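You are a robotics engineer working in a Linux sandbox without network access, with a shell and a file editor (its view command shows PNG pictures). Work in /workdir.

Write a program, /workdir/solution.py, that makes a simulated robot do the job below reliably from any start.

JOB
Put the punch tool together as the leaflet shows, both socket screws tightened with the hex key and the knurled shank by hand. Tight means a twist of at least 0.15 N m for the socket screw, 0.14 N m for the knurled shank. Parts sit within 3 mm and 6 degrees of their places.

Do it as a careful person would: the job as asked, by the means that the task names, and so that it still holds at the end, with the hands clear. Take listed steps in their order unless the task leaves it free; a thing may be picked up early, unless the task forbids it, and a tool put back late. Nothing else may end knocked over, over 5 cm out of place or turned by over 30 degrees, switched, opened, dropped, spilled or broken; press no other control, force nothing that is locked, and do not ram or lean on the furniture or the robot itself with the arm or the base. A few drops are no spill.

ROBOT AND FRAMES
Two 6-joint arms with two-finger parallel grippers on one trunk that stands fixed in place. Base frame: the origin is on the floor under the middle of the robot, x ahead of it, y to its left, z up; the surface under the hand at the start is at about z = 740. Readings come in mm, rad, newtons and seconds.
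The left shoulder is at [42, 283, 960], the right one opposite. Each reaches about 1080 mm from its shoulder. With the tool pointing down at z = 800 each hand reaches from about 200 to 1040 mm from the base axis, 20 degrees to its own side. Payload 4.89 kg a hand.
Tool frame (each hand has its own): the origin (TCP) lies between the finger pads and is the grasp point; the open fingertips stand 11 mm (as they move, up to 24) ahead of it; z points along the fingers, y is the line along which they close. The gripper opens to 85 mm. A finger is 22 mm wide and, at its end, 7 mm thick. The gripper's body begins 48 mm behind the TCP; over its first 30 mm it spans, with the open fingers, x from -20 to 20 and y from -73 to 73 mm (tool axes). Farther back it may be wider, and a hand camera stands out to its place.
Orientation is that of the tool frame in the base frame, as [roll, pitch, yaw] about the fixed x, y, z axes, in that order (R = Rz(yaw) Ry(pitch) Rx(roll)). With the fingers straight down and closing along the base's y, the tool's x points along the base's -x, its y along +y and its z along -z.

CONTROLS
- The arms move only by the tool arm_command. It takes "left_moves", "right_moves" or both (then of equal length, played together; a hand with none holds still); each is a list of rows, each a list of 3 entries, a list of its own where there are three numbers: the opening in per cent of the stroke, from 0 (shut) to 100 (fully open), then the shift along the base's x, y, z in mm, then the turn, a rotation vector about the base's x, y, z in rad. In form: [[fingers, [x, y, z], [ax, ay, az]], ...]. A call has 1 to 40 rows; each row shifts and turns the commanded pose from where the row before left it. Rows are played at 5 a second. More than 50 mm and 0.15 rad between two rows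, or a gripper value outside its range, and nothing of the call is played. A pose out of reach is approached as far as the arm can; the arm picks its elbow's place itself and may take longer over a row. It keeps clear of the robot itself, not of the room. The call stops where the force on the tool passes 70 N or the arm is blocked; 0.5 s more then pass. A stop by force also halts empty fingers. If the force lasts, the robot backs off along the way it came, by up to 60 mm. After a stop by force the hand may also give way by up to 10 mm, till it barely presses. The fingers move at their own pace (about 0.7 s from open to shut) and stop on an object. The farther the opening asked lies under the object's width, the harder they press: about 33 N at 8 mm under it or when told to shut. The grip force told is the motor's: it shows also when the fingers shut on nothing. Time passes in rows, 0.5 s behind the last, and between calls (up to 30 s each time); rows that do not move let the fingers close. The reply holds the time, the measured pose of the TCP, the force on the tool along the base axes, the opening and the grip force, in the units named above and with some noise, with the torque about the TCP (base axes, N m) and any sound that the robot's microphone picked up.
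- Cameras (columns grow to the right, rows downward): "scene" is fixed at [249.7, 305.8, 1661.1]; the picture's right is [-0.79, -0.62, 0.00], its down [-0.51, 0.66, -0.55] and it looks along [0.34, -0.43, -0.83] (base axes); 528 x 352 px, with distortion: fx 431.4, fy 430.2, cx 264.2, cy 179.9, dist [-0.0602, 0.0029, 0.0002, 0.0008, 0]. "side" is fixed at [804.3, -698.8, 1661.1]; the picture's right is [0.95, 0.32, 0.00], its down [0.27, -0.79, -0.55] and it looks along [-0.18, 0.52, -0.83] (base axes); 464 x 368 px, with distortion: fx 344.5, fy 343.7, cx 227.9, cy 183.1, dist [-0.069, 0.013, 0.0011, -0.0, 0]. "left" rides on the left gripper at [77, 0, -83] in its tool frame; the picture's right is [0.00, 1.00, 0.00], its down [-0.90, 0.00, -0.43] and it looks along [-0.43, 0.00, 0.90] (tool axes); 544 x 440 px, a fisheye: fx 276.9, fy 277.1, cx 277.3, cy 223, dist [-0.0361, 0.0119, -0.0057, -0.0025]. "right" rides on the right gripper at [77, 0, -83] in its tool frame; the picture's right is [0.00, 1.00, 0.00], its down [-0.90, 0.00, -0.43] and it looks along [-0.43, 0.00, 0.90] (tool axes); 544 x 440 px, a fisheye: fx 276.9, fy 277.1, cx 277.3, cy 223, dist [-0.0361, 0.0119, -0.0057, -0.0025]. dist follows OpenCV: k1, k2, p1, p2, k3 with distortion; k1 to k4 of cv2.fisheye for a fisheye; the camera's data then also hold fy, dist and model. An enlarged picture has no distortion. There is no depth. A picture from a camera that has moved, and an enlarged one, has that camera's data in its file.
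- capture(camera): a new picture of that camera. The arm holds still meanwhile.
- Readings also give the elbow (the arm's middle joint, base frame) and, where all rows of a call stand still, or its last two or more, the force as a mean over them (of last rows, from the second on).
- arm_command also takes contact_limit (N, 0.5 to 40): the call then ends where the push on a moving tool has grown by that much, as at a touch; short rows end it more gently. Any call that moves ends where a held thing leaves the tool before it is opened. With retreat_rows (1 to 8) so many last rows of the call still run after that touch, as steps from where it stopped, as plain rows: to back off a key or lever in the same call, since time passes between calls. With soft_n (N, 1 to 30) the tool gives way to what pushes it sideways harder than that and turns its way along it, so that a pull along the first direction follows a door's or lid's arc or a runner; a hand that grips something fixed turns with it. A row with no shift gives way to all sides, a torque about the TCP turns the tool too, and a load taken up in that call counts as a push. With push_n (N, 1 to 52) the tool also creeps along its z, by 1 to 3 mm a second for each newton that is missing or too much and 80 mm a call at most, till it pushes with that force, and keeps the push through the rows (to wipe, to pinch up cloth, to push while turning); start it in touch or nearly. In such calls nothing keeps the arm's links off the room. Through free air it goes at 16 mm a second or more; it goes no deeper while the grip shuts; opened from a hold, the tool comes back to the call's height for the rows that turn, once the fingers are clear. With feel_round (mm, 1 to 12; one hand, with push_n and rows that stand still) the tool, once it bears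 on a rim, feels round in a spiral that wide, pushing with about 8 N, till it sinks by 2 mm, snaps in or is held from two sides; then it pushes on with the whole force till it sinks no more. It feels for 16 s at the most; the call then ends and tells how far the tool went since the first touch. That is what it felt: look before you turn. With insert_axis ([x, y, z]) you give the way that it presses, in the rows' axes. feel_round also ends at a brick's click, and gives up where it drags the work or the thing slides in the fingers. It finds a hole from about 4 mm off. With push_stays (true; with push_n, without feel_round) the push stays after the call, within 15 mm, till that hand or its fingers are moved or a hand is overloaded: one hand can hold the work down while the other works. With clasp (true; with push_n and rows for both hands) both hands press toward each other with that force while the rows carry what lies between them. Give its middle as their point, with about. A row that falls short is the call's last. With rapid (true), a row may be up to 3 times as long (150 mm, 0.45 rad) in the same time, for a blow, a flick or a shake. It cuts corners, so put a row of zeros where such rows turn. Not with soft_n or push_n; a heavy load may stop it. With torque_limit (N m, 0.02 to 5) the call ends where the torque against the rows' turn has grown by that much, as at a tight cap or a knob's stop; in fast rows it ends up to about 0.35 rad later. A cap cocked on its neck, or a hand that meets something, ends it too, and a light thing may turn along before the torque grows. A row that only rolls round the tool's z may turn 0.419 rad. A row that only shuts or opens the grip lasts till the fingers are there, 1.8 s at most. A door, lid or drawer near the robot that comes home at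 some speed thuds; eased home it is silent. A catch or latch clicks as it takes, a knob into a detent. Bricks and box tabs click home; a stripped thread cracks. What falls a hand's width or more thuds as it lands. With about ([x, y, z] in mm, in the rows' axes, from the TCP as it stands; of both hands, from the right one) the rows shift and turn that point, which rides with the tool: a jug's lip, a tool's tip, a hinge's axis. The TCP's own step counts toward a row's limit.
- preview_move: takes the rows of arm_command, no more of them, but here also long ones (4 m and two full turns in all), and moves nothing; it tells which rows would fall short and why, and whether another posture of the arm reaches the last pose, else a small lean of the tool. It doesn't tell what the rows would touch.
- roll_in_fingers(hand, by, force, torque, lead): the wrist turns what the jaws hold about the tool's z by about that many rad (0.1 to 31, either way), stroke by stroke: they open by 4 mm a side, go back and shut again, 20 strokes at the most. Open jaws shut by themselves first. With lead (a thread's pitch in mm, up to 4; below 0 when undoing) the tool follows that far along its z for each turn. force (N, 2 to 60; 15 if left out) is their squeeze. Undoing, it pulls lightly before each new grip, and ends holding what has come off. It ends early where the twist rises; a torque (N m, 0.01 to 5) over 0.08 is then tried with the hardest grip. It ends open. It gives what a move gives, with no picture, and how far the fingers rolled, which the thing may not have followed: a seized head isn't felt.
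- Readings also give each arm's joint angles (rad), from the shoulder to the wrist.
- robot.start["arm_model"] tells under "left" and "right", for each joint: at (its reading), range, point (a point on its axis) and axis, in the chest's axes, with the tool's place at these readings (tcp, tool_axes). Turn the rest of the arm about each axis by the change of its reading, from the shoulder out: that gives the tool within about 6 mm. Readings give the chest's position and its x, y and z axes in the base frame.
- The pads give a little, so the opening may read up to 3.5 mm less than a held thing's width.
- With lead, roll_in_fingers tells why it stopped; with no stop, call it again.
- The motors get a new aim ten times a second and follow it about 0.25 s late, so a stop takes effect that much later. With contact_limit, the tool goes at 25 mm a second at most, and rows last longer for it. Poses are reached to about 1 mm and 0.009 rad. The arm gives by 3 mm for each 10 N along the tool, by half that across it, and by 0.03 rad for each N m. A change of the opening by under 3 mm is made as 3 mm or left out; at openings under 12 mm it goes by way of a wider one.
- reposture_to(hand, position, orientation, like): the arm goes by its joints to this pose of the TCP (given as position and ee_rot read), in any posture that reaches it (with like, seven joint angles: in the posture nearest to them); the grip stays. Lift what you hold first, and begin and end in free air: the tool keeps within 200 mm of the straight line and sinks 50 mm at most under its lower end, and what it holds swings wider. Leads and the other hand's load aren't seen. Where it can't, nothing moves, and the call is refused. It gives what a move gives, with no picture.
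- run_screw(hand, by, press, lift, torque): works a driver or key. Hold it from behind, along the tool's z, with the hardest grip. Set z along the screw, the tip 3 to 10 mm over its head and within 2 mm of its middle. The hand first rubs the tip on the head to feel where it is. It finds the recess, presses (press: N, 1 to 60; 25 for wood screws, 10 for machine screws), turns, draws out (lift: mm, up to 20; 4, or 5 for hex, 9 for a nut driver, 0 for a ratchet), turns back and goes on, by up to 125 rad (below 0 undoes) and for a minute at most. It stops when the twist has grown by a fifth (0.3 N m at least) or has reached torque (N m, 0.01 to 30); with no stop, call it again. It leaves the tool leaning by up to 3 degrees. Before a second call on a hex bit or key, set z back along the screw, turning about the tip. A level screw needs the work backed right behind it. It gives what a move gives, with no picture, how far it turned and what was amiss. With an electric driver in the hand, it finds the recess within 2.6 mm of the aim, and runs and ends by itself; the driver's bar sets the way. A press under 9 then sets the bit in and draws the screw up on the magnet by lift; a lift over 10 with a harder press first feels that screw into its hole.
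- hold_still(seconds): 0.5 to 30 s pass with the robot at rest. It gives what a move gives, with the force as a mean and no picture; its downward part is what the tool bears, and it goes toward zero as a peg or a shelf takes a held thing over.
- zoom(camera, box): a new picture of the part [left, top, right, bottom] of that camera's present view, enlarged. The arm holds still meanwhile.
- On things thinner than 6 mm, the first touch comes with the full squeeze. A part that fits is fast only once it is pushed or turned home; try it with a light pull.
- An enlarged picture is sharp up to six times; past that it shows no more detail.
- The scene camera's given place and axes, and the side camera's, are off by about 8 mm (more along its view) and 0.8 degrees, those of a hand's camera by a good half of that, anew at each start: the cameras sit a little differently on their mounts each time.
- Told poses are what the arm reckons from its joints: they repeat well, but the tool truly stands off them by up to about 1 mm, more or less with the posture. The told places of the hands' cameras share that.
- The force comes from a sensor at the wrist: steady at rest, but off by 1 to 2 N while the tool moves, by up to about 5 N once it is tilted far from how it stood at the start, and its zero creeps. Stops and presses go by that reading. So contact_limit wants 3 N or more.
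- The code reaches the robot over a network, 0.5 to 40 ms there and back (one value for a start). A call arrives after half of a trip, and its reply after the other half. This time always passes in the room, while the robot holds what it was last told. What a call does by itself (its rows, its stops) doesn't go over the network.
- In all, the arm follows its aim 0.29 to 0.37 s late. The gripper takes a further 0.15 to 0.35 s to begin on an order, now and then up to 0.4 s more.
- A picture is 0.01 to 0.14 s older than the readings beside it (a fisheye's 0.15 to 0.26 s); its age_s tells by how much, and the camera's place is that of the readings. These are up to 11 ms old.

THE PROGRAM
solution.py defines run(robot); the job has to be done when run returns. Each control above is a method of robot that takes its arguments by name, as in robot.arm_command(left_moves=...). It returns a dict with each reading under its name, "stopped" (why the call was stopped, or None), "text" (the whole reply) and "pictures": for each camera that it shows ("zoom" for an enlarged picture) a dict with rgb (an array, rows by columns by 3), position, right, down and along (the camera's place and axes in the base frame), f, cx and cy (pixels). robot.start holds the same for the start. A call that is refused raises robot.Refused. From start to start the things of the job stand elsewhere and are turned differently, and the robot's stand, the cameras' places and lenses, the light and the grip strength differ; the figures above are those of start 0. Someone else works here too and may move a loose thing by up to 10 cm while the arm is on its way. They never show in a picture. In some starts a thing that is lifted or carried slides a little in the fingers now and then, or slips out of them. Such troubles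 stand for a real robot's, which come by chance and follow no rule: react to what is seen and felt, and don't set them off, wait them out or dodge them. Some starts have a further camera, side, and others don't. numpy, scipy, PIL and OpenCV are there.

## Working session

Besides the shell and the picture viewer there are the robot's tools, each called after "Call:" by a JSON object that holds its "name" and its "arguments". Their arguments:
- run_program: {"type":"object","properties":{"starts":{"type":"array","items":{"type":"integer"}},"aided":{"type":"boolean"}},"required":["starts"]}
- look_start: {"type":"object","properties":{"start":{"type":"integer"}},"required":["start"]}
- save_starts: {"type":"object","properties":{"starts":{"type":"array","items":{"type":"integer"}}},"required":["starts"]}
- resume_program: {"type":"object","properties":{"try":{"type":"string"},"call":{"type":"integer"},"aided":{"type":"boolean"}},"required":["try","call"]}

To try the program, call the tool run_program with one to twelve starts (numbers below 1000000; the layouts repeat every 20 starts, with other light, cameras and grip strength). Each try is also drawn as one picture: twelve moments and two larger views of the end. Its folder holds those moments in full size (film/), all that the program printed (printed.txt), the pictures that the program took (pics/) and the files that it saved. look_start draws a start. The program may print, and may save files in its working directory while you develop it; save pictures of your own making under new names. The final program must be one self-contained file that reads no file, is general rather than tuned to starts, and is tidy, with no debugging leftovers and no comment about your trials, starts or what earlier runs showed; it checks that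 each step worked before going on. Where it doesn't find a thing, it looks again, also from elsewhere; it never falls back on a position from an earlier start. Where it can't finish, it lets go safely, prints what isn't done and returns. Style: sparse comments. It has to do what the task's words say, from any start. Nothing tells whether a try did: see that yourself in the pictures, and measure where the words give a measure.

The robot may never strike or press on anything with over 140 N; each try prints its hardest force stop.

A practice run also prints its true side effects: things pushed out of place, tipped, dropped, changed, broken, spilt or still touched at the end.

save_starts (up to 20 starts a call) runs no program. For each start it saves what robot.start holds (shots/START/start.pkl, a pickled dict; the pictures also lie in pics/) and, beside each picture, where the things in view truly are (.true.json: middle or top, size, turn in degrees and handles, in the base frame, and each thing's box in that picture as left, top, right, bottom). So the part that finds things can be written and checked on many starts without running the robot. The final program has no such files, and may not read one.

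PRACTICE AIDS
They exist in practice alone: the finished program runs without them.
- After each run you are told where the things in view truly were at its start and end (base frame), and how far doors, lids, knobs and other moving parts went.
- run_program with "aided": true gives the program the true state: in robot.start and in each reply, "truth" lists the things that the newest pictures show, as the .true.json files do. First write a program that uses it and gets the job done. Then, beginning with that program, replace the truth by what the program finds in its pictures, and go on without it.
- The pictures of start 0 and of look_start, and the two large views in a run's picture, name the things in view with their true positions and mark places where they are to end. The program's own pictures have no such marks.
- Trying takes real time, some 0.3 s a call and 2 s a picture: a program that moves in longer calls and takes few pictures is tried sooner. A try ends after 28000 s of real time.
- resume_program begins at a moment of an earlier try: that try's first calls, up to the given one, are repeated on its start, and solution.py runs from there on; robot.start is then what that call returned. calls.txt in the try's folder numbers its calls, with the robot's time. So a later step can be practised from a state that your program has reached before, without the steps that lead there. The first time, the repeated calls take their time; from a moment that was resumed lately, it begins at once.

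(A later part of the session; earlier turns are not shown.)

```bash
cd /workdir && cat src/g_handling.py
```

```text
# ---------------------------------------------------------------- looking and handling

TURNS = steps(-PI, PI, PI / 12) + PI / 24
WATCH_FROM = (2.1, 1.7, 2.5)


def slanted(thing, side, slant, height, width):
    """The tool's poses that take a round thing with a corner of the pads, at this angle to its axis."""
    axis, s, c = thing.at[:3, 2], np.sin(slant), np.cos(slant)
    along, across = -axis * c - side * s, axis * s - side * c
    inset = min(width / 2 - 1.3, 11) / (s + abs(c))
    for edge, flip in itertools.product((np.sign(c),) if abs(c) > 0.1 else (-1, 0, 1), (-1, 1)):
        place = apply(thing.at, Z * height) - across * edge * (11 - inset) - along * (fingertip(width) - inset)
        yield frame(place, along, flip * across)


def grasps(thing):
    """The ways to take the thing: (drawback, the tool's pose, the width between the pads)."""
    shape, at = thing
    (width, tips, grab), axis = GRIPS[shape], at[:3, 2]
    if axis[2] >= 0.8:
        turns = TURNS if shape.round else (0, PI) if shape is KEY else (-PI / 2, PI / 2)
        heights = [tips, grab] if shape in PLATES else [tips]
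        for turn, height in itertools.product(turns, heights):
            tool = at @ downward(Z * (height + fingertip(width)), turn)
            # The key is held off-centre, so that the camera sees its tip past the handle.
            yield 0.1 * (height - tips), tool @ pose(3 * X * (shape is KEY)), width
        slants = {0.5: 1.5} if shape.round else {}
    else:
        slants = {0.77: 0, 0.92: 0.5, 1.25: 2, PI / 2: 2, 1.9: 2.2, 2.25: 2.4} if thing.lying else {2.36: 0}
    if shape in PLATES:
        return
    length, shaft = shape.size[2], 2 * shape.solids[0].radius
    holds = [(drawback, slant, grab, shaft if shape is KEY else width) for slant, drawback in slants.items()]
    sides = [frame(0 * Z, axis, up)[:3, 0] for up in ([Z] if thing.lying else map(heading, TURNS[::2]))]
    if thing.lying and length < 55:
        holds += [(drawback + 0.6, slant, 7, shaft) for slant, drawback in slants.items() if slant > 1]
        for edge, flip, lift in itertools.product((-6, 0, 6), (1, -1), (0, 3)):
            across = flip * np.cross(axis, sides[0])
            place = thing.middle + across * edge + sides[0] * (fingertip(length) - shaft / 2 + lift)
            yield 3 + lift / 5, frame(place, -sides[0], across), length
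    for (drawback, slant, height, width), side in itertools.product(holds, sides):
        for tool in slanted(thing, side, slant, height, width):
            hides_foot = slant < 1 and tool[:3, 0] @ axis > 0
            yield drawback + 0.9 * hides_foot, tool, width


def plumb(tool, held, point):
    """The pose near this one at which the held thing stands upright on the point."""
    return frame(point, Z, (tool @ held.at)[:3, 0]) @ inv(held.at)


def vantage(point, yaw, height, tilt=0.0, offset=15.0):
    return pose(point, Z * yaw) @ pose(turn=Y * tilt) @ downward(0 * Z) @ pose((offset, 0, -height))


class Hands:
    """Moves the arms over the bench, finds things, takes them and lets them go."""

    def __init__(self, robot):
        readings = dict(robot.start)
        self.arms = [Arm(robot, side, readings) for side in HANDS]
        self.bench, self.clue = Bench(), None
        self.random, self.misses = np.random.default_rng(0), 0

    def other(self, arm):
        return self.arms[arm is self.arms[0]]

    def arm_for(self, point):
        return self.arms[int(point[1] < self.bench.base[1, 3] + 30)]

    def apart(self, arm, angles):
        """The gap between the arm in this posture and the other as it stands."""
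        other = self.other(arm)
        (mine, radii), (its, more) = arm.bulk(angles), other.bulk(other.read('joint angles'))
        return (norm(mine[:, None] - its, axis=2) - radii[:, None] - more).min()

    def clears(self, arm, angles, margin=64):
        """Whether the forearm and the wrist keep off the things in this posture."""
        spine = arm.spine(angles)
        return spine[:, 2].min() > TABLE + 30 + margin and self.bench.gap(spine, most=80) > margin

    def reaches(self, arm, tool):
        angles = arm.posture(tool)
        return angles is not None and self.clears(arm, angles)

    def best(self, arm, options):
        """Of (merit, tool pose, ...), the best that the arm can reach."""
        return next((o[1:] for o in sorted(options, key=lambda o: -o[0]) if self.reaches(arm, o[1])), None)

    def route(self, arm, goal, opening):
        """A way up, across and down to the goal, and the arm's postures on it."""
        points = [gripper(round(o)).skin[::2] for o in (arm.opening, opening)] + ([arm.held.skin] if arm.held else [])
        start = arm.aim
        for higher, shares in itertools.product((0, 70, 150), ([], [0.5], [0, 1])):
            way = [start, *(arm.neutral(start[:3, 3] * (1 - k) + goal[:3, 3] * k) for k in shares), goal]
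            level = self.bench.level(np.vstack(points), densely(way), self.bench.fitted) + higher
            path = [raised(T, max(0, level - T[2, 3])) for T in way] + [goal]
            postures = arm.follow(path, arm.read('joint angles'))
            if postures and (higher > 100 or all(self.clears(arm, angles, 57) for angles in postures)):
                return path, postures
        raise Trouble(f'the {arm.side} arm finds no way to {goal[:3, 3].round()}')

    def travel(self, arm, goal, opening=None):
        """Goes through free air; an empty hand changes to the opening once it is clear."""
        for attempt in range(3):
            path, postures = self.route(arm, goal, arm.opening if opening is None else opening)
            other = self.other(arm)
            crowded = attempt == 2 or min(self.apart(arm, angles) for angles in postures[1:]) < 20
            if crowded and not other.held and not np.allclose(goal, self.parking(arm)):
                self.park(other)
            if opening is not None and opening != arm.asked:
                if path[0][2, 3] > arm.place[2] + 3:
                    arm.move(path[0])
                arm.grip(opening)
            arm.move(*path, pause=1, rest=3)
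            if arm.is_at(goal):
                return
        raise Trouble(f'the {arm.side} arm does not get to {goal[:3, 3].round()}')

    @staticmethod
    def parking(arm):
        return downward((430, 450 * arm.sign, 1020))

    def park(self, arm):
        if not arm.is_at(self.parking(arm)):
            self.travel(arm, self.parking(arm))

    def watch(self, arm, point):
        """Points the arm's camera at the work from the side."""
        stands = []
        for distance, azimuth in itertools.product((350, 430), WATCH_FROM):
            side = heading(arm.sign * azimuth)
            eye = np.r_[(point + distance * side)[:2], TABLE + 250]
            stands.append(frame(eye, point - eye, np.cross(side, Z)) @ inv(arm.camera))
        if any(arm.is_at(tool) for tool in stands):
            return
        for tool in stands:
            if self.reaches(arm, tool) and self.apart(arm, arm.posture(tool)) > 25:
                self.travel(arm, tool, 85)
                return

    def view_from(self, arm, tool, *zoom):
        self.travel(arm, raised(tool, max(0, self.bench.level(gripper(85).skin, [tool]) - tool[2, 3])), 85)
        return arm.picture(*zoom)

    def overview(self, shift=0):
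        views = []
        for arm, lanes in zip(self.arms[::-1], ((-170, -420), (90, 330))):
            stations = [(460, 0.1), (610, 0.05), (740, -0.12)]
            for y, (x, tilt) in zip(np.repeat(lanes, 3), stations + stations[::-1]):
                place = (x - 0.4 * abs(shift), y + shift * arm.sign, TABLE + 230)
                views.append(self.view_from(arm, pose(place, Y * tilt) @ downward(0 * Z)))
        return views

    def calibrate(self, arm, rough):
        """Measures how the camera sits on this hand; returns the base's pose as the hand finds it."""
        views = [self.view_from(arm, vantage(apply(rough, 28 * Z), *how), apply(rough, 28 * Z), 100)
                 for how in ((1.5, 130, 0, 55), (0, 120, -0.55, 30), (0, 120, 0.45, 30), (-1.5, 130, 0, 55))]
        at, score = align(BASE, rough, views, arm.calibration.mount)
        if score < 0.4:
            raise Trouble('the base does not show clearly')
        return at

    def find_base(self, views, span):
        for arm in self.arms:
            arm.calibration.mount[:] = 0
            arm.calibration.wood = wood_in([v for v in views if v.calibration is arm.calibration])
        at = self.bench.locate(Survey(views, 3), BASE, self.bench.top, span)[1].at
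        found = []
        for arm in self.arms:
            self.park(self.other(arm))
            found.append(self.calibrate(arm, on_table(found[0] if found else at)))
        self.bench.place_base(np.mean(found, 0))
        for arm, own in zip(self.arms, found):
            arm.calibration.bias = (self.bench.base - own)[:3, 3]
            arm.aim = arm.tool

    def follow_base(self):
        """Finds the base, with all that is on it, after it has been moved."""
        bench = self.bench
        arm = next(arm for arm in self.arms if not arm.held)
        self.park(self.other(arm))
        views = [self.view_from(arm, vantage(bench.work, yaw, 190, offset=0)) for yaw in (-1.5, 0, 1.5)]
        within = rectangle(bench.work - 150, bench.work + 150)
        bench.place_base(bench.locate(Survey(views, 3), BASE, within, 2.6, bearing(bench.base[:3, 0]))[1].at)
        views = [self.view_from(arm, vantage(bench.work, *how), bench.work - 20 * Z, 115)
                 for how in ((1.5, 140, 0, 55), (0, 140, -0.3, 30), (-1.5, 140, 0, 55))]
        for spread in ([6, 6, 0.5, 0.002, 0.002, 0.04], [1, 1, 0.5, 0.002, 0.002, 0.01]):
            at, score = search(BASE, bench.base, views, spread, bench.fitted)
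            bench.place_base(at)
        if score < 0.3:
            raise Shifted('the base does not show clearly')

    def look_around(self):
        try:
            self.find_base([self.view_from(arm, downward((620, 200 * arm.sign - 60, 1000))) for arm in self.arms], 1.0)
        except Trouble:
            self.find_base(self.overview(), 2 * PI)
        for shift in (0, 80, -60):
            self.bench.loose = []
            self.bench.furnish(self.overview(shift))
            if all(shape in self.bench.fixed for shape in (RACK, STAND, LEAFLET)):
                break

    def look_again(self, effort):
        """Searches for the missing parts: about the clue, then all over the bench."""
        bench, views = self.bench, []
        if self.clue is not None:
            arm, point = self.arm_for(self.clue), np.r_[self.clue[:2], TABLE]
            tools = [vantage(point, yaw + 0.3 * np.sin(effort), 160, offset=-30) for yaw in (-2.1, -0.7, 0.7, 2.1)]
            views = [self.view_from(arm, tool) for tool in tools if self.reaches(arm, tool)]
            area, within = cv2.intersectConvexConvex(bench.top, rectangle(point - 170, point + 170))
            if views and area > 0 and effort == 0:
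                bench.spot(views, within)
        if bench.missing():
            if effort > 1:
                bench.loose = []
            bench.spot(views + self.overview((0, 80, -60)[effort % 3]), bench.top)

    def sight(self, arm, tool, thing):
        """The share of the thing that the hand's camera would see from there."""
        return arm.lens_at(tool).shows(thing.dots, self.bench.things(thing)).mean()

    def whim(self, size):
        """Varies a choice after misses, so that a failing way is not repeated."""
        return size * self.random.random() * min(self.misses, 4) / 2

    def close_views(self, arm, thing):
        """Two enlarged views from sides on which nothing hides the thing."""
        height = 80 + (thing.skin[:, 2].max() - thing.middle[2]) + 20 * (not thing.shape.round)
        tools = [vantage(thing.middle, yaw, height) for yaw in 0.8 * np.arange(-3, 4)]
        shown = [self.sight(arm, tool, thing) for tool in tools]
        for first in sorted(range(5), key=lambda i: 0.08 * abs(i - 2) + self.whim(0.3) - shown[i] - shown[i + 2]):
            two = sorted(tools[first:first + 3:2], key=lambda tool: norm(turn_between(arm.tool, tool)))
            if all(self.reaches(arm, tool) for tool in two):
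                return [self.view_from(arm, tool, thing.middle, norm(thing.shape.size) / 2 + 10) for tool in two]
        return []

    def plan_grasp(self, arm, thing):
        options = []
        for drawback, tool, width in grasps(thing):
            drawback += 0.2 * norm(turn_between(downward(0 * Z), tool))
            for margin in (14, 7, 4):
                room = min(self.bench.room(tool, opening, thing) for opening in (width, width + margin))
                if room > 0:
                    merit = room + self.sight(arm, tool, thing) + self.whim(1.0)
                    options.append((merit - 4 / margin - drawback, tool, width, margin))
                if room > 1.6:
                    break
        return self.best(arm, options)

    def pick(self, arm, thing, tool, width, margin):
        """Takes the thing; False if it is not between the fingers after all."""
        shape = thing.shape
        depth = max(thing.skin[:, 2].max() + 10, TABLE + 55) - apply(tool, gripper(round(width)).skin)[:, 2].min()
        self.travel(arm, raised(tool, depth), width + margin)
        if arm.move(tool, step=5, contact_limit=5):
            arm.shift(1.2 * Z)
        if arm.place[2] < tool[2, 3] + 3.5:
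            view = arm.picture(apply(tool, Z * fingertip(width)), 40 if shape.round else 70)
            at, score = search(*thing, [view], [1, 1, 0.3, 0.01, 0.01, 0.01], self.bench.things(thing))
            hidden = self.sight(arm, tool, thing) < 0.4
            if hidden or score > 0.22:
                at = thing.at if hidden else at
                aside = tool[:3, 1] @ (apply(at @ inv(thing.at) @ tool, 18 * Z) - apply(arm.tool, 18 * Z))
                if abs(aside) > 0.8:
                    arm.shift(aside * tool[:3, 1])
                arm.grip(0)
                if abs(arm.opening - width) < 2 + 0.06 * width:
                    off = apply(inv(arm.tool) @ at @ inv(thing.at) @ tool, 18 * Z) - 18 * Z
                    arm.held, arm.gripped = Thing(shape, pose(off * (X + Z)) @ inv(tool) @ thing.at), arm.opening
                    self.bench.loose.remove(thing)
                    arm.shift(Z * (50 if shape is KEY else 25), step=6)
                    return True
                arm.grip(max(width, arm.opening) + margin)
        arm.shift(Z * depth, step=10)
        return False

    def drag(self, arm, thing):
        """Draws a thing out of a tight spot, with the shut fingertips on top of it."""
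        bench, skin = self.bench, thing.skin
        way = max(map(heading, TURNS),
                  key=lambda way: sum(bench.gap(skin + k * way, thing, most=60) for k in (5, 15, 30)) + self.whim(15))
        top = skin[skin[:, 2] > skin[:, 2].max() - 1].mean(0) + Z * fingertip(0)
        options = []
        for turn, ahead in itertools.product(TURNS, (-3, 1, 5)):
            tool = downward(top + ahead * way, turn)
            room = bench.room(tool, 0, thing)
            options += [(room - 0.1 * abs(turn) - 0.1 * ahead + self.whim(0.5), tool)] * int(room > 0)
        found = self.best(arm, options)
        if found is None:
            raise Trouble(f'there is no room to take the {thing.shape.name}')
        self.travel(arm, raised(found[0], 15), 0)
        arm.move(raised(found[0], -3), step=4, contact_limit=4)
        arm.play(arm.still(6) + arm.rows([pose(25 * way) @ arm.aim], step=2), push_n=7)
        arm.shift(40 * Z, step=10)

    def fetch(self, shape):
        """Finds such a part and takes it; returns the arm that holds it."""
        bench, effort = self.bench, 0
        for attempt in range(10):
            self.misses = attempt
            if shape in bench.missing():
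                self.look_again(effort)
                effort += 1
            thing = bench.first_choice(shape)
            if thing is None:
                continue
            arm = self.arm_for(thing.middle)
            self.watch(self.other(arm), bench.work)
            self.clue = thing.middle
            if bench.identify(thing, self.close_views(arm, thing)):
                grasp = self.plan_grasp(arm, thing)
                if grasp is None:
                    self.drag(arm, thing)
                elif self.pick(arm, thing, *grasp):
                    return arm
                bench.loose.remove(thing)
                effort = 0
        raise Stuck(f'no {shape.name} could be found and taken')

    def shortfall(self, arm, tool, most):
        """How far above this pose the fingers have to stop, and their room there."""
        threaded = [t for t in self.bench.fitted if t.shape is PILLAR and norm((t.at - tool @ arm.held.at)[:2, 3]) < 4]
        for short in np.arange(0, most + 0.1, 1.5):
            room = min(self.bench.room(raised(tool, short), arm.opening + more, *threaded) for more in (0, 10))
            if room > 0:
                return short, room
        return None

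    def plan_placing(self, arm, targets, most):
        """The tool's best pose, if any, that puts the load at one of the targets."""
        shape, hold = arm.held
        hold = frame(hold[:3, 3], hold[:3, 2], Z) if shape.round else hold
        options = []
        for target in targets:
            tool = target @ inv(hold)
            fits = self.shortfall(arm, tool, most)
            if fits:
                short, room = fits
                awkward = 0.3 * norm(turn_between(downward(0 * Z, -0.55 * arm.sign), tool))
                awkward += 2 * max(0, tool[1, 2] * arm.sign)
                # The load can only slide between the pads, so the other hand should look along their axis.
                watched = abs(tool[:3, 1] @ heading(-arm.sign * WATCH_FROM[0]))
                options.append((room - 0.15 * short - awkward + watched + self.whim(0.3), tool))
        found = self.best(arm, options)
        return found and found[0]

    def release(self, arm):
        arm.held = None
        arm.grip(arm.opening + 10)
        arm.shift(30 * Z, step=8)

    def handy(self, thing):
        """Whether the thing can be taken in the best grip, even if it rolls a little."""
        _, tool, width = min(grasps(thing), key=lambda grasp: grasp[0])
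        tools = [turned_about(thing.middle, Z * turn) @ tool for turn in (0, -0.25, 0.25)]
        return all(self.bench.room(T, width + 14) > 1 and self.reaches(self.arm_for(thing.middle), T) for T in tools)

    def plan_setting_down(self, arm):
        """The tool's pose that puts the load on a free spot, from where it can be taken in a better grip."""
        shape, hold = arm.held
        rests = [pose(-apply(rest, shape.middle) * (X + Y)) @ rest for rest in resting(shape, 0)[:2]]
        if hold[2, 2] > -0.55 or shape.size[2] > 2 * shape.size[0]:
            rests.reverse()
        spots = list(self.bench.free_spots(arm.place))
        for rest, spot in itertools.product(rests, spots):
            targets = [pose(spot, Z * turn) @ rest for turn in TURNS[::2]]
            tool = self.plan_placing(arm, [at for at in targets if self.handy(Thing(shape, at))], 6)
            if tool is not None:
                return tool
        return downward(spots[0] + Z * max(25, arm.held.skin[:, 2].max()))

    def set_down(self, arm):
        tool = self.plan_setting_down(arm)
        self.travel(arm, raised(tool, 25))
        arm.move(raised(tool, -8), step=4, contact_limit=4)
        self.bench.loose.append(arm.load)
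        self.release(arm)
```

```bash
cd /workdir && cat src/e_bench.py src/f_arm.py
```

```text
# ---------------------------------------------------------------- the bench

def knurl_showing(at, views):
    """How rough the shank looks where its knurl should be."""
    total = 0.0
    for view in views:
        facing = bearing(apply(inv(at), view.eye))
        arc = [13.5 * heading(facing + turn) + 28 * Z for turn in steps(-0.9, 0.9, 0.04)]
        total += abs(np.diff(sample(view.rgb, view.project(apply(at, arc))).sum(-1, dtype=float), 2)).mean()
    return total


class Bench:
    """What is known about the things on the bench."""
    CELL, CORNER, CELLS = 10, np.array([0, -1000]), (130, 200)

    def __init__(self):
        self.fixed, self.loose, self.fitted, self.phantoms = {}, [], [], []
        self.seats = [Thing(shape, None) for shape, _, _ in STEPS]
        self.top, self.key_turn = rectangle((240, -800), (1040, 660)), 0.0

    @property
    def base(self):
        return self.fixed[BASE].at

    @property
    def work(self):
        return apply(self.base, 50 * Z)

    @property
    def key_home(self):
        return pose(apply(self.fixed[STAND].at, Z * HOLE_FLOOR), Z * self.key_turn)

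    def place_base(self, at):
        self.fixed[BASE] = Thing(BASE, on_table(at))
        for seat, (_, place, _) in zip(self.seats, STEPS):
            height = place[2] if seat.at is None else seat.at[2, 3] - TABLE
            seat.at = self.base @ pose((*place[:2], height))

    def things(self, *without):
        return [t for t in [*self.fixed.values(), *self.fitted, *self.loose] if t not in without]

    def missing(self):
        known = [t.shape for t in self.loose + self.fitted]
        return [shape for shape in dict.fromkeys(KIT) if known.count(shape) < KIT.count(shape)]

    def first_choice(self, shape):
        """Of the loose parts of this shape one that is in the way on the base, else the easiest to take."""
        def merit(thing):
            on_base = (abs(apply(inv(self.base), thing.middle)) < BASE.high)[:2].all()
            return 500 * on_base + 100 * thing.at[2, 2] + self.gap(thing.skin, thing)

        return max((t for t in self.loose if t.shape is shape), key=merit, default=None)

    def match(self, thing, views):
        """Fits a roughly placed thing to the whole views that show it best; returns its score."""
        others = self.things(thing) if thing.shape is not BASE else []
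        nearest = sorted(views, key=lambda v: norm(v.eye - thing.middle))[:7]
        shown = {v: v.shows(thing.dots, others).mean() for v in nearest}
        views = sorted(shown, key=lambda v: -shown[v] * v.scale(thing.middle))[:4]
        if thing.lying:
            thing.at, score = search(*thing, views, [2.5, 2.5, 4, 0.15, 0.15, 0.01], others, thing.axes, 0.6)
        elif thing.shape.round:
            thing.at, score = refine(*thing, views, [2, 2, 1, 0.03, 0.03, 0.01], 2.5, others, slack=0.6)
        else:
            thing.at, score = refine(*thing, views, [3, 3, 0.3, 0.002, 0.002, 0.05], 4, others, slack=0.6)
        return score * min(1.0, 0.3 + shown[views[0]])

    def locate(self, survey, shape, within, span=1.0, turn=0.0):
        """The best (score, thing) of a fixture."""
        found = survey.find(shape, pose(Z * TABLE, Z * turn), within, 2, span)
        return max(((rough * self.match(thing, survey.views), thing) for rough, thing in found), key=lambda f: f[0])

    def furnish(self, views):
        """Finds the fixtures and the parts."""
        survey = Survey(views, 3)
        self.top = survey.top(self.top)
        sheet = Thing(SHEET, survey.find(MARGIN, pose(Z * TABLE), self.top, span=1.0)[0][1].at)
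        if self.match(sheet, views) > 0.35:
            self.fixed[LEAFLET] = Thing(LEAFLET, sheet.at)
        score, rack = self.locate(survey, RACK, self.top)
        if score > 0.12:
            self.fixed[RACK] = rack
        self.spot_large(survey, self.top)
        for shape, carried in ((STAND, [KEY]), (TRESTLE, [BAR, HEAD])):
            places = [t.at[:3, 3] for t in self.loose if t.shape in carried and t.at[2, 3] > TABLE + 8]
            if places and shape not in self.fixed:
                within = rectangle(np.mean(places, 0) - 12, np.mean(places, 0) + 12)
                self.fixed[shape] = self.locate(survey, shape, within, 0.3)[1]
        self.key_turn = next((bearing(t.at[:3, 0]) for t in self.loose if t.shape is KEY), self.key_turn)
        self.spot_small(views, self.top)

    def admit(self, guesses, least):
        """Takes the best guesses for missing parts that are not in each other's way."""
        for score, thing in sorted(guesses, key=lambda g: -g[0]):
            if any(p.shape is thing.shape and norm(p.middle - thing.middle) < 6 for p in self.phantoms):
                score *= 0.6
            if score > least and thing.shape in self.missing() and not self.clashes(thing):
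                self.loose.append(thing)

    def clashes(self, thing):
        return any(t.gap(thing.skin, hollow=not t.shape.round) < -3.5 or norm(t.middle - thing.middle) < 9
                   for t in self.things())

    def guesses(self, survey, shape, rest, within, count=3):
        found = survey.find(shape, rest, within, count, PI if shape in (BAR, HEAD) else 2 * PI)
        if shape is STRIPPER or shape is PUNCH and Thing(shape, rest).lying:
            found += [(rough, thing.reversed()) for rough, thing in found[:2]]
        return [(rough * self.match(thing, survey.views), thing) for rough, thing in found
                if rough > 0.4 and norm(thing.middle[:2]) < 1010 and self.gap(thing.middle[None]) > 0]

    def spot_large(self, survey, within):
        guesses = []
        usual = [(KEY, pose(Z * HOLE_FLOOR)), (BAR, pose(Z * 20)), (HEAD, pose(Z * 20)), (STRIPPER, pose())]
        fallen = [(KEY, pose(Z * 3, X * 1.525)), (BAR, pose()), (HEAD, pose()),
                  (STRIPPER, turned_about(3 * X, -0.409 * Y))]
        for rests, least in ((usual, 0.5), (fallen, 0.35)):
            for shape, rest in rests:
                if shape in self.missing():
                    guesses += self.guesses(survey, shape, raised(rest, TABLE), within, 2)
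            self.admit(guesses, least)

    def in_rack(self, views):
        """Guesses for the parts that may stand in the rack's holes."""
        for shape, socket in itertools.product(self.missing(), RACK.holes if RACK in self.fixed else ()):
            if shape.round and 0 < socket.radius - shape.solids[0].radius < 2:
                thing = Thing(shape, self.fixed[RACK].at @ pose((*socket.at[:2, 3], HOLE_FLOOR)))
                yield 1.5 * self.match(thing, views) - 0.22, thing

    def spot_small(self, views, within):
        """Looks in the rack, on the bench's top, on the wooden fixtures, and last on the plates."""
        guesses = list(self.in_rack(views))
        self.admit(guesses, 0.29)

        def look(floors, ways, count, under=None):
            shapes = [shape for shape in self.missing() if shape.round]
            if shapes:
                survey = Survey(views, 2, [t for t in self.things(under) if t.shape.colour or not under])
                for (floor, outline), shape, way in itertools.product(floors, shapes, ways):
                    found = self.guesses(survey, shape, resting(shape, floor)[way], outline, count)
                    doubt = 0.6 if under and under.shape.colour == shape.colour else 1
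                    guesses.extend((doubt * score, thing) for score, thing in found)

        for way in range(3):
            look([(TABLE, within)], [way], 4)
            self.admit(guesses, 0.42)
        flat = [t for t in self.things() if not t.shape.round and t.shape not in (LEAFLET, KEY)]
        for wooden in (True, False):
            for under in (t for t in flat if wooden == (t.shape.colour is None)):
                faces = [apply(under.at, skin) for skin in under.shape.skins]
                floors = [(face[:, 2].max(), cv2.convexHull(np.float32(face[:, :2]))) for face in faces]
                look([f for f in floors if cv2.intersectConvexConvex(f[1], within)[0] > 0], [0, 1], 2, under)
            self.admit(guesses, 0.19)

    def spot(self, views, within):
        self.spot_large(Survey(views, 3), within)
        self.spot_small(views, within)

    def examine(self, thing, views):
        """Fits a loose part to close views; returns its score."""
        shape, others = thing.shape, self.things(thing)
        spread = [2, 2, 5, 0.12, 0.12, 0.01] if thing.lying else [2, 2, 1, 0.03, 0.03, 0.03]
        spread = [2, 2, 1, 0.01, 0.01, 0.02] if shape in PLATES else spread
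        ways = [thing, thing.reversed()] if shape in (SCREW, PUNCH, BUSH, SHANK, STRIPPER) else [thing]
        fits = [search(*way, views, spread, others, thing.axes) for way in ways]
        thing.at, score = max(fits, key=lambda fit: fit[1] * (knurl_showing(fit[0], views) if shape is SHANK else 1))
        return score

    def place_stand(self, key, views):
        """Fits the stand about the key that stands in it."""
        if not key.lying and abs(key.at[2, 3] - TABLE - HOLE_FLOOR) < 6:
            start = on_table(frame(apply(key.at, 21 * Z), Z, self.fixed[STAND].at[:3, 0]))
            self.fixed[STAND] = Thing(STAND, search(STAND, start, views, [1.2, 1.2, 0.3, 0.002, 0.002, 0.1], [key])[0])

    def identify(self, thing, views):
        """Whether the thing is what it was taken for. If not, it is renamed or forgotten."""
        alike = LOOKALIKES.get(thing.shape)
        rival = alike and Thing(alike, thing.axes @ pose(-alike.middle))
        score = self.examine(thing, views)
        if rival and score < 0.48 and self.examine(rival, views) > max(score + 0.04, 0.38):
            self.loose = [t for t in self.loose if t.shape is not alike and t is not thing]
            self.loose += [rival] * (alike in self.missing())
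        elif score < 0.3:
            self.loose.remove(thing)
        else:
            if thing.shape is KEY:
                self.place_stand(thing, views)
            return True
        self.phantoms.append(thing)
        return False

    def cell(self, points):
        return tuple(np.clip((points[:, :2] - self.CORNER) / self.CELL, 0, np.array(self.CELLS) - 1).astype(int).T)

    def relief(self):
        """The height of the things over each cell."""
        heights = np.full(self.CELLS, TABLE)
        for skin in (thing.skin for thing in self.things()):
            np.maximum.at(heights, self.cell(skin), skin[:, 2])
        return heights

    def level(self, points, poses, strays=()):
        """The tool's least height at which these points of it clear everything, even strays that stand elsewhere."""
        floor = max([TABLE + PUNCH.size[2]] + [t.skin[:, 2].max() for t in strays])
        heights = np.maximum(cv2.dilate(self.relief(), np.ones((5, 5))), floor) + 15
        return max(T[2, 3] + (heights[self.cell(p)] - p[:, 2]).max() for T in poses for p in [apply(T, points)])

    def gap(self, points, *without, most=30.0):
        """How near the points come to the things, or to the walls behind the bench."""
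        walls = (self.top.max((0, 1)) + [40, 70] - points[:, :2]).min()
        return min([walls, most] + [t.gap(points, most) for t in self.things(*without)])

    def room(self, tool, opening, *without):
        """From 0 to 2, how much room the gripper has there; below 0 where it has too little."""
        skins = gripper(round(opening)).skins
        fingers, body = apply(tool, np.vstack(skins[:4])), apply(tool, np.vstack(skins[4:]))
        near = (self.gap(fingers, *without, most=6) - 0.4) / 5.6
        if near < 0 or fingers[:, 2].min() < TABLE - 1:
            return -1.0
        far = (min(self.gap(np.vstack([body, body[::3] + 50 * Z]), *without), body[:, 2].min() - TABLE) - 4) / 26
        return np.sqrt(near) + np.sqrt(far) if far > 0 else -1.0

    def free_spots(self, near):
        """Points of the bench's top with room around them, the handiest first."""
        outline = np.int32((self.top - self.CORNER) / self.CELL)[..., ::-1].copy()
        free = cv2.fillConvexPoly(np.zeros(self.CELLS, np.uint8), outline, 1)
        room = cv2.distanceTransform(free * (self.relief() < TABLE + 1), cv2.DIST_L2, 3) * self.CELL
        spots = (np.moveaxis(np.indices(self.CELLS), 0, -1) + 0.5) * self.CELL + self.CORNER
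        worth = np.minimum(room, 100) - 0.15 * norm(spots - near[:2], axis=2) - 0.3 * abs(spots[..., 0] - 500)
        for _ in range(6):
            spot = spots[np.unravel_index(worth.argmax(), self.CELLS)]
            worth[norm(spots - spot, axis=2) < 90] = -np.inf
            yield np.r_[spot, TABLE]


# ---------------------------------------------------------------- the arms

GIVE = 0.3  # mm for each N along the tool


class Trouble(Exception):
    """A step has not worked."""


class Stuck(Exception):
    """Trying again has not helped."""


class Dropped(Trouble):
    """The load has left the fingers."""


class Shifted(Trouble):
    """The base is no longer where it was."""


class Arm:
    """One arm with its gripper and camera. The readings are shared between both arms."""

    def __init__(self, robot, side, readings):
        self.robot, self.side, self.readings = robot, side, readings
        self.sign = 1 if side == 'left' else -1
        self.model = {k: np.array(v, float) for k, v in robot.start['arm_model'][side].items()}
        self.chest = pose(readings['chest position'])
        self.chest[:3, :3] = np.transpose(readings['chest axes'])
        self.flange = frame(self.model['tcp'], *self.model['tool_axes'][[2, 0]])
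        self.calibration = Calibration()
        self.lens = View(robot.start['pictures'][side], self.calibration)
        self.camera = inv(self.tool) @ self.lens.told
        self.aim, self.asked = self.tool, 85.0
        self.held, self.gripped = None, 0.0

    def read(self, name):
        return np.array(self.readings[f'{self.side}_{name}'], float)

    @property
    def place(self):
        return self.read('position') + self.calibration.bias

    @property
    def tool(self):
        return pose(self.place, Rotation.from_euler('xyz', self.read('ee_rot')).as_rotvec())

    @property
    def force(self):
        return self.read('contact_force')

    @property
    def opening(self):
        return float(self.read('opening'))

    @property
    def load(self):
        return Thing(self.held.shape, self.tool @ self.held.at)

    @property
    def twist(self):
        """The torque about the upright axis of the load, in N m."""
        return self.read('ft_torque')[2] + np.cross(self.place - self.load.at[:3, 3], self.force)[2] / 1000

    def call(self, control, **arguments):
        try:
            reply = getattr(self.robot, control)(**arguments)
        except self.robot.Refused as refusal:
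            raise Trouble(f'{control} was refused: {refusal}') from None
        self.readings.update(reply)
        # The arm stops in steps of about a millimetre, so its aim is reckoned from the rows.
        miss = self.place - self.aim[:3, 3] - np.sum([row[1] for row in arguments.get(f'{self.side}_moves', ())], 0)
        self.aim = pose(-0.8 * miss * (abs(miss) < 1.2)) @ self.tool
        if self.held and self.opening < 0.85 * self.gripped - 2:
            lost, self.held = self.held, None
            raise Dropped(f'the {lost.shape.name} slipped out of the fingers')
        return reply

    def rows(self, path, step=48.0, turn=0.14, pause=0):
        """Rows that lead from the present pose through the path."""
        rows = []
        for A, B in zip([self.aim, *path], path):
            shift, spin = B[:3, 3] - A[:3, 3], turn_between(A, B)
            n = int(max(norm(shift) / step, norm(spin) / turn)) + 1
            if rows and n > 1:
                rows += self.still(pause)
            rows += [[self.asked / 0.85, (shift / n).tolist(), (spin / n).tolist()]] * n
        return rows

    def turning(self, by, count):
        return [[self.asked / 0.85, [0, 0, 0], [0, 0, by]]] * count

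    def still(self, count):
        return self.turning(0, count)

    def play(self, rows, **options):
        """Returns why the arm stopped early, if it did."""
        for first in range(0, len(rows), 40):
            stopped = self.call('arm_command', **{f'{self.side}_moves': rows[first:first + 40]}, **options)['stopped']
            if stopped:
                return stopped
        return None

    def move(self, *path, step=48.0, turn=0.14, pause=0, rest=0, **options):
        return self.play(self.rows(path, step, turn, pause) + self.still(rest), **options)

    def shift(self, by, **options):
        return self.move(pose(by) @ self.aim, **options)

    def outward(self, place):
        return (place - apply(self.chest, self.model['point'][0])) * (X + Y)

    def neutral(self, place):
        """The pose with the fingers down and the wrist in the middle of its range."""
        outward, aside = self.outward(place), (self.model['tcp'] - self.model['point'][0]) @ self.model['axis'][1]
        return downward(place, bearing(outward) + self.sign * abs(aside) / norm(outward))

    def bear(self, force, zero):
        """Pushes down with that force. The arm bends outward under it, which would jam a tight fit."""
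        felt = self.force - zero
        aside = 0.22 * felt * (X + Y) - 0.07 * (force - felt[2]) * unit(self.outward(self.place))
        self.shift(aside, step=0.6, rest=5, push_n=force, insert_axis=[0, 0, -1])

    def rock(self, force):
        """Pushes down with about that force while circling a little."""
        low = raised(self.aim, -GIVE * (force - self.force[2]))
        self.move(*(pose(1.2 * heading(turn)) @ low for turn in np.arange(16) * PI / 4), low)

    def ease(self, zero):
        """Takes the push off the tool."""
        self.shift((self.force - zero) * GIVE * [0.25, 0.25, 1.3])

    def roll(self, torque, pitch):
        """Screws down what is between the fingers; True if that ends at the torque."""
        reply = self.call('roll_in_fingers', hand=self.side, by=12, force=20, torque=torque, lead=pitch)
        return 'torque' in (reply['stopped'] or '')

    def grope(self):
        """Feels round for a hole under the load."""
        self.play(self.still(3), push_n=8, feel_round=3, insert_axis=[0, 0, -1])

    def grip(self, opening):
        self.asked = float(np.clip(opening, 0, 85))
        self.play(self.still(1))

    def is_at(self, goal):
        return norm(self.place - goal[:3, 3]) < 4 and norm(turn_between(self.tool, goal)) < 0.05

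    def lens_at(self, tool):
        self.lens.told = pose(-self.calibration.bias) @ tool @ self.camera
        return self.lens

    def picture(self, point=None, radius=None):
        """The whole view, or an enlarged one of a ball about the point."""
        if point is None:
            taken = self.call('capture', camera=self.side)['pictures'][self.side]
        else:
            lens = self.lens_at(self.tool)
            size = np.array(lens.rgb.shape[1::-1])
            half = int(np.clip(radius * lens.scale(point), 45, size.min() / 2 - 1))
            centre = np.clip(lens.project(point), half, size - half).astype(int)
            box = [*(centre - half).tolist(), *(centre + half).tolist()]
            taken = self.call('zoom', camera=self.side, box=box)['pictures']['zoom']
        return View(taken, self.calibration, [Thing(gripper(round(self.opening)), self.tool)])

    def links(self, angles):
        """Each joint's point and axis, and the tool's pose, at these joint angles."""
        T, points, axes = self.chest, [], []
        for point, axis, change in zip(self.model['point'], self.model['axis'], angles - self.model['at']):
            points.append(apply(T, point))
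            axes.append(T[:3, :3] @ axis)
            T = T @ turned_about(point, axis * change)
        return np.array(points), np.array(axes), T @ self.flange

    def solve(self, goal, angles, spare):
        """The joint angles, near those given, that put the tool at the goal; None if out of reach."""
        for _ in range(8):
            points, axes, T = self.links(angles)
            error = np.r_[goal[:3, 3] - T[:3, 3], 300 * turn_between(T, goal)]
            if norm(error) < 2:
                low, high = self.model['range'].T
                inside = ((np.minimum(angles - low, high - angles) > spare) | (low == high)).all()
                return angles if inside and min(np.sin(angles[[3, 5]])) > 0.15 + spare else None
            J = np.c_[np.cross(axes, T[:3, 3] - points), 300 * axes].T
            angles = angles + J.T @ np.linalg.solve(J @ J.T + 25 * np.eye(6), error)
        return None

    def follow(self, path, angles, spare=-0.02):
        """The joint angles along the path; None if the arm cannot follow it."""
        postures = [angles]
        for goal in densely([self.links(angles)[2], *path], 60, 0.35)[1:]:
            postures.append(self.solve(goal, postures[-1], spare))
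            if postures[-1] is None:
                return None
        return postures

    def posture(self, goal):
        postures = self.follow([self.neutral(goal[:3, 3]), raised(goal, 120), goal], self.model['at'], 0.1)
        return postures and postures[-1]

    def spine(self, angles):
        """Points along the middle of the forearm and the wrist."""
        points, _, T = self.links(angles)
        joints = [*points[3:6], points[6] - 100 * T[:3, 2], points[6] - 40 * T[:3, 2]]
        links = zip(joints, joints[1:], (15, 6, 5, 3))
        return np.vstack([np.linspace(a + 25 * unit(a - b), b, count) for a, b, count in links])

    def bulk(self, angles):
        """Balls that cover the arm and its gripper: their middles and radii."""
        spine, hand = self.spine(angles), apply(self.links(angles)[2], gripper(85).skin[::40])
        return np.vstack([spine, hand]), np.r_[np.full(len(spine), 65), np.full(len(hand), 25)]
```

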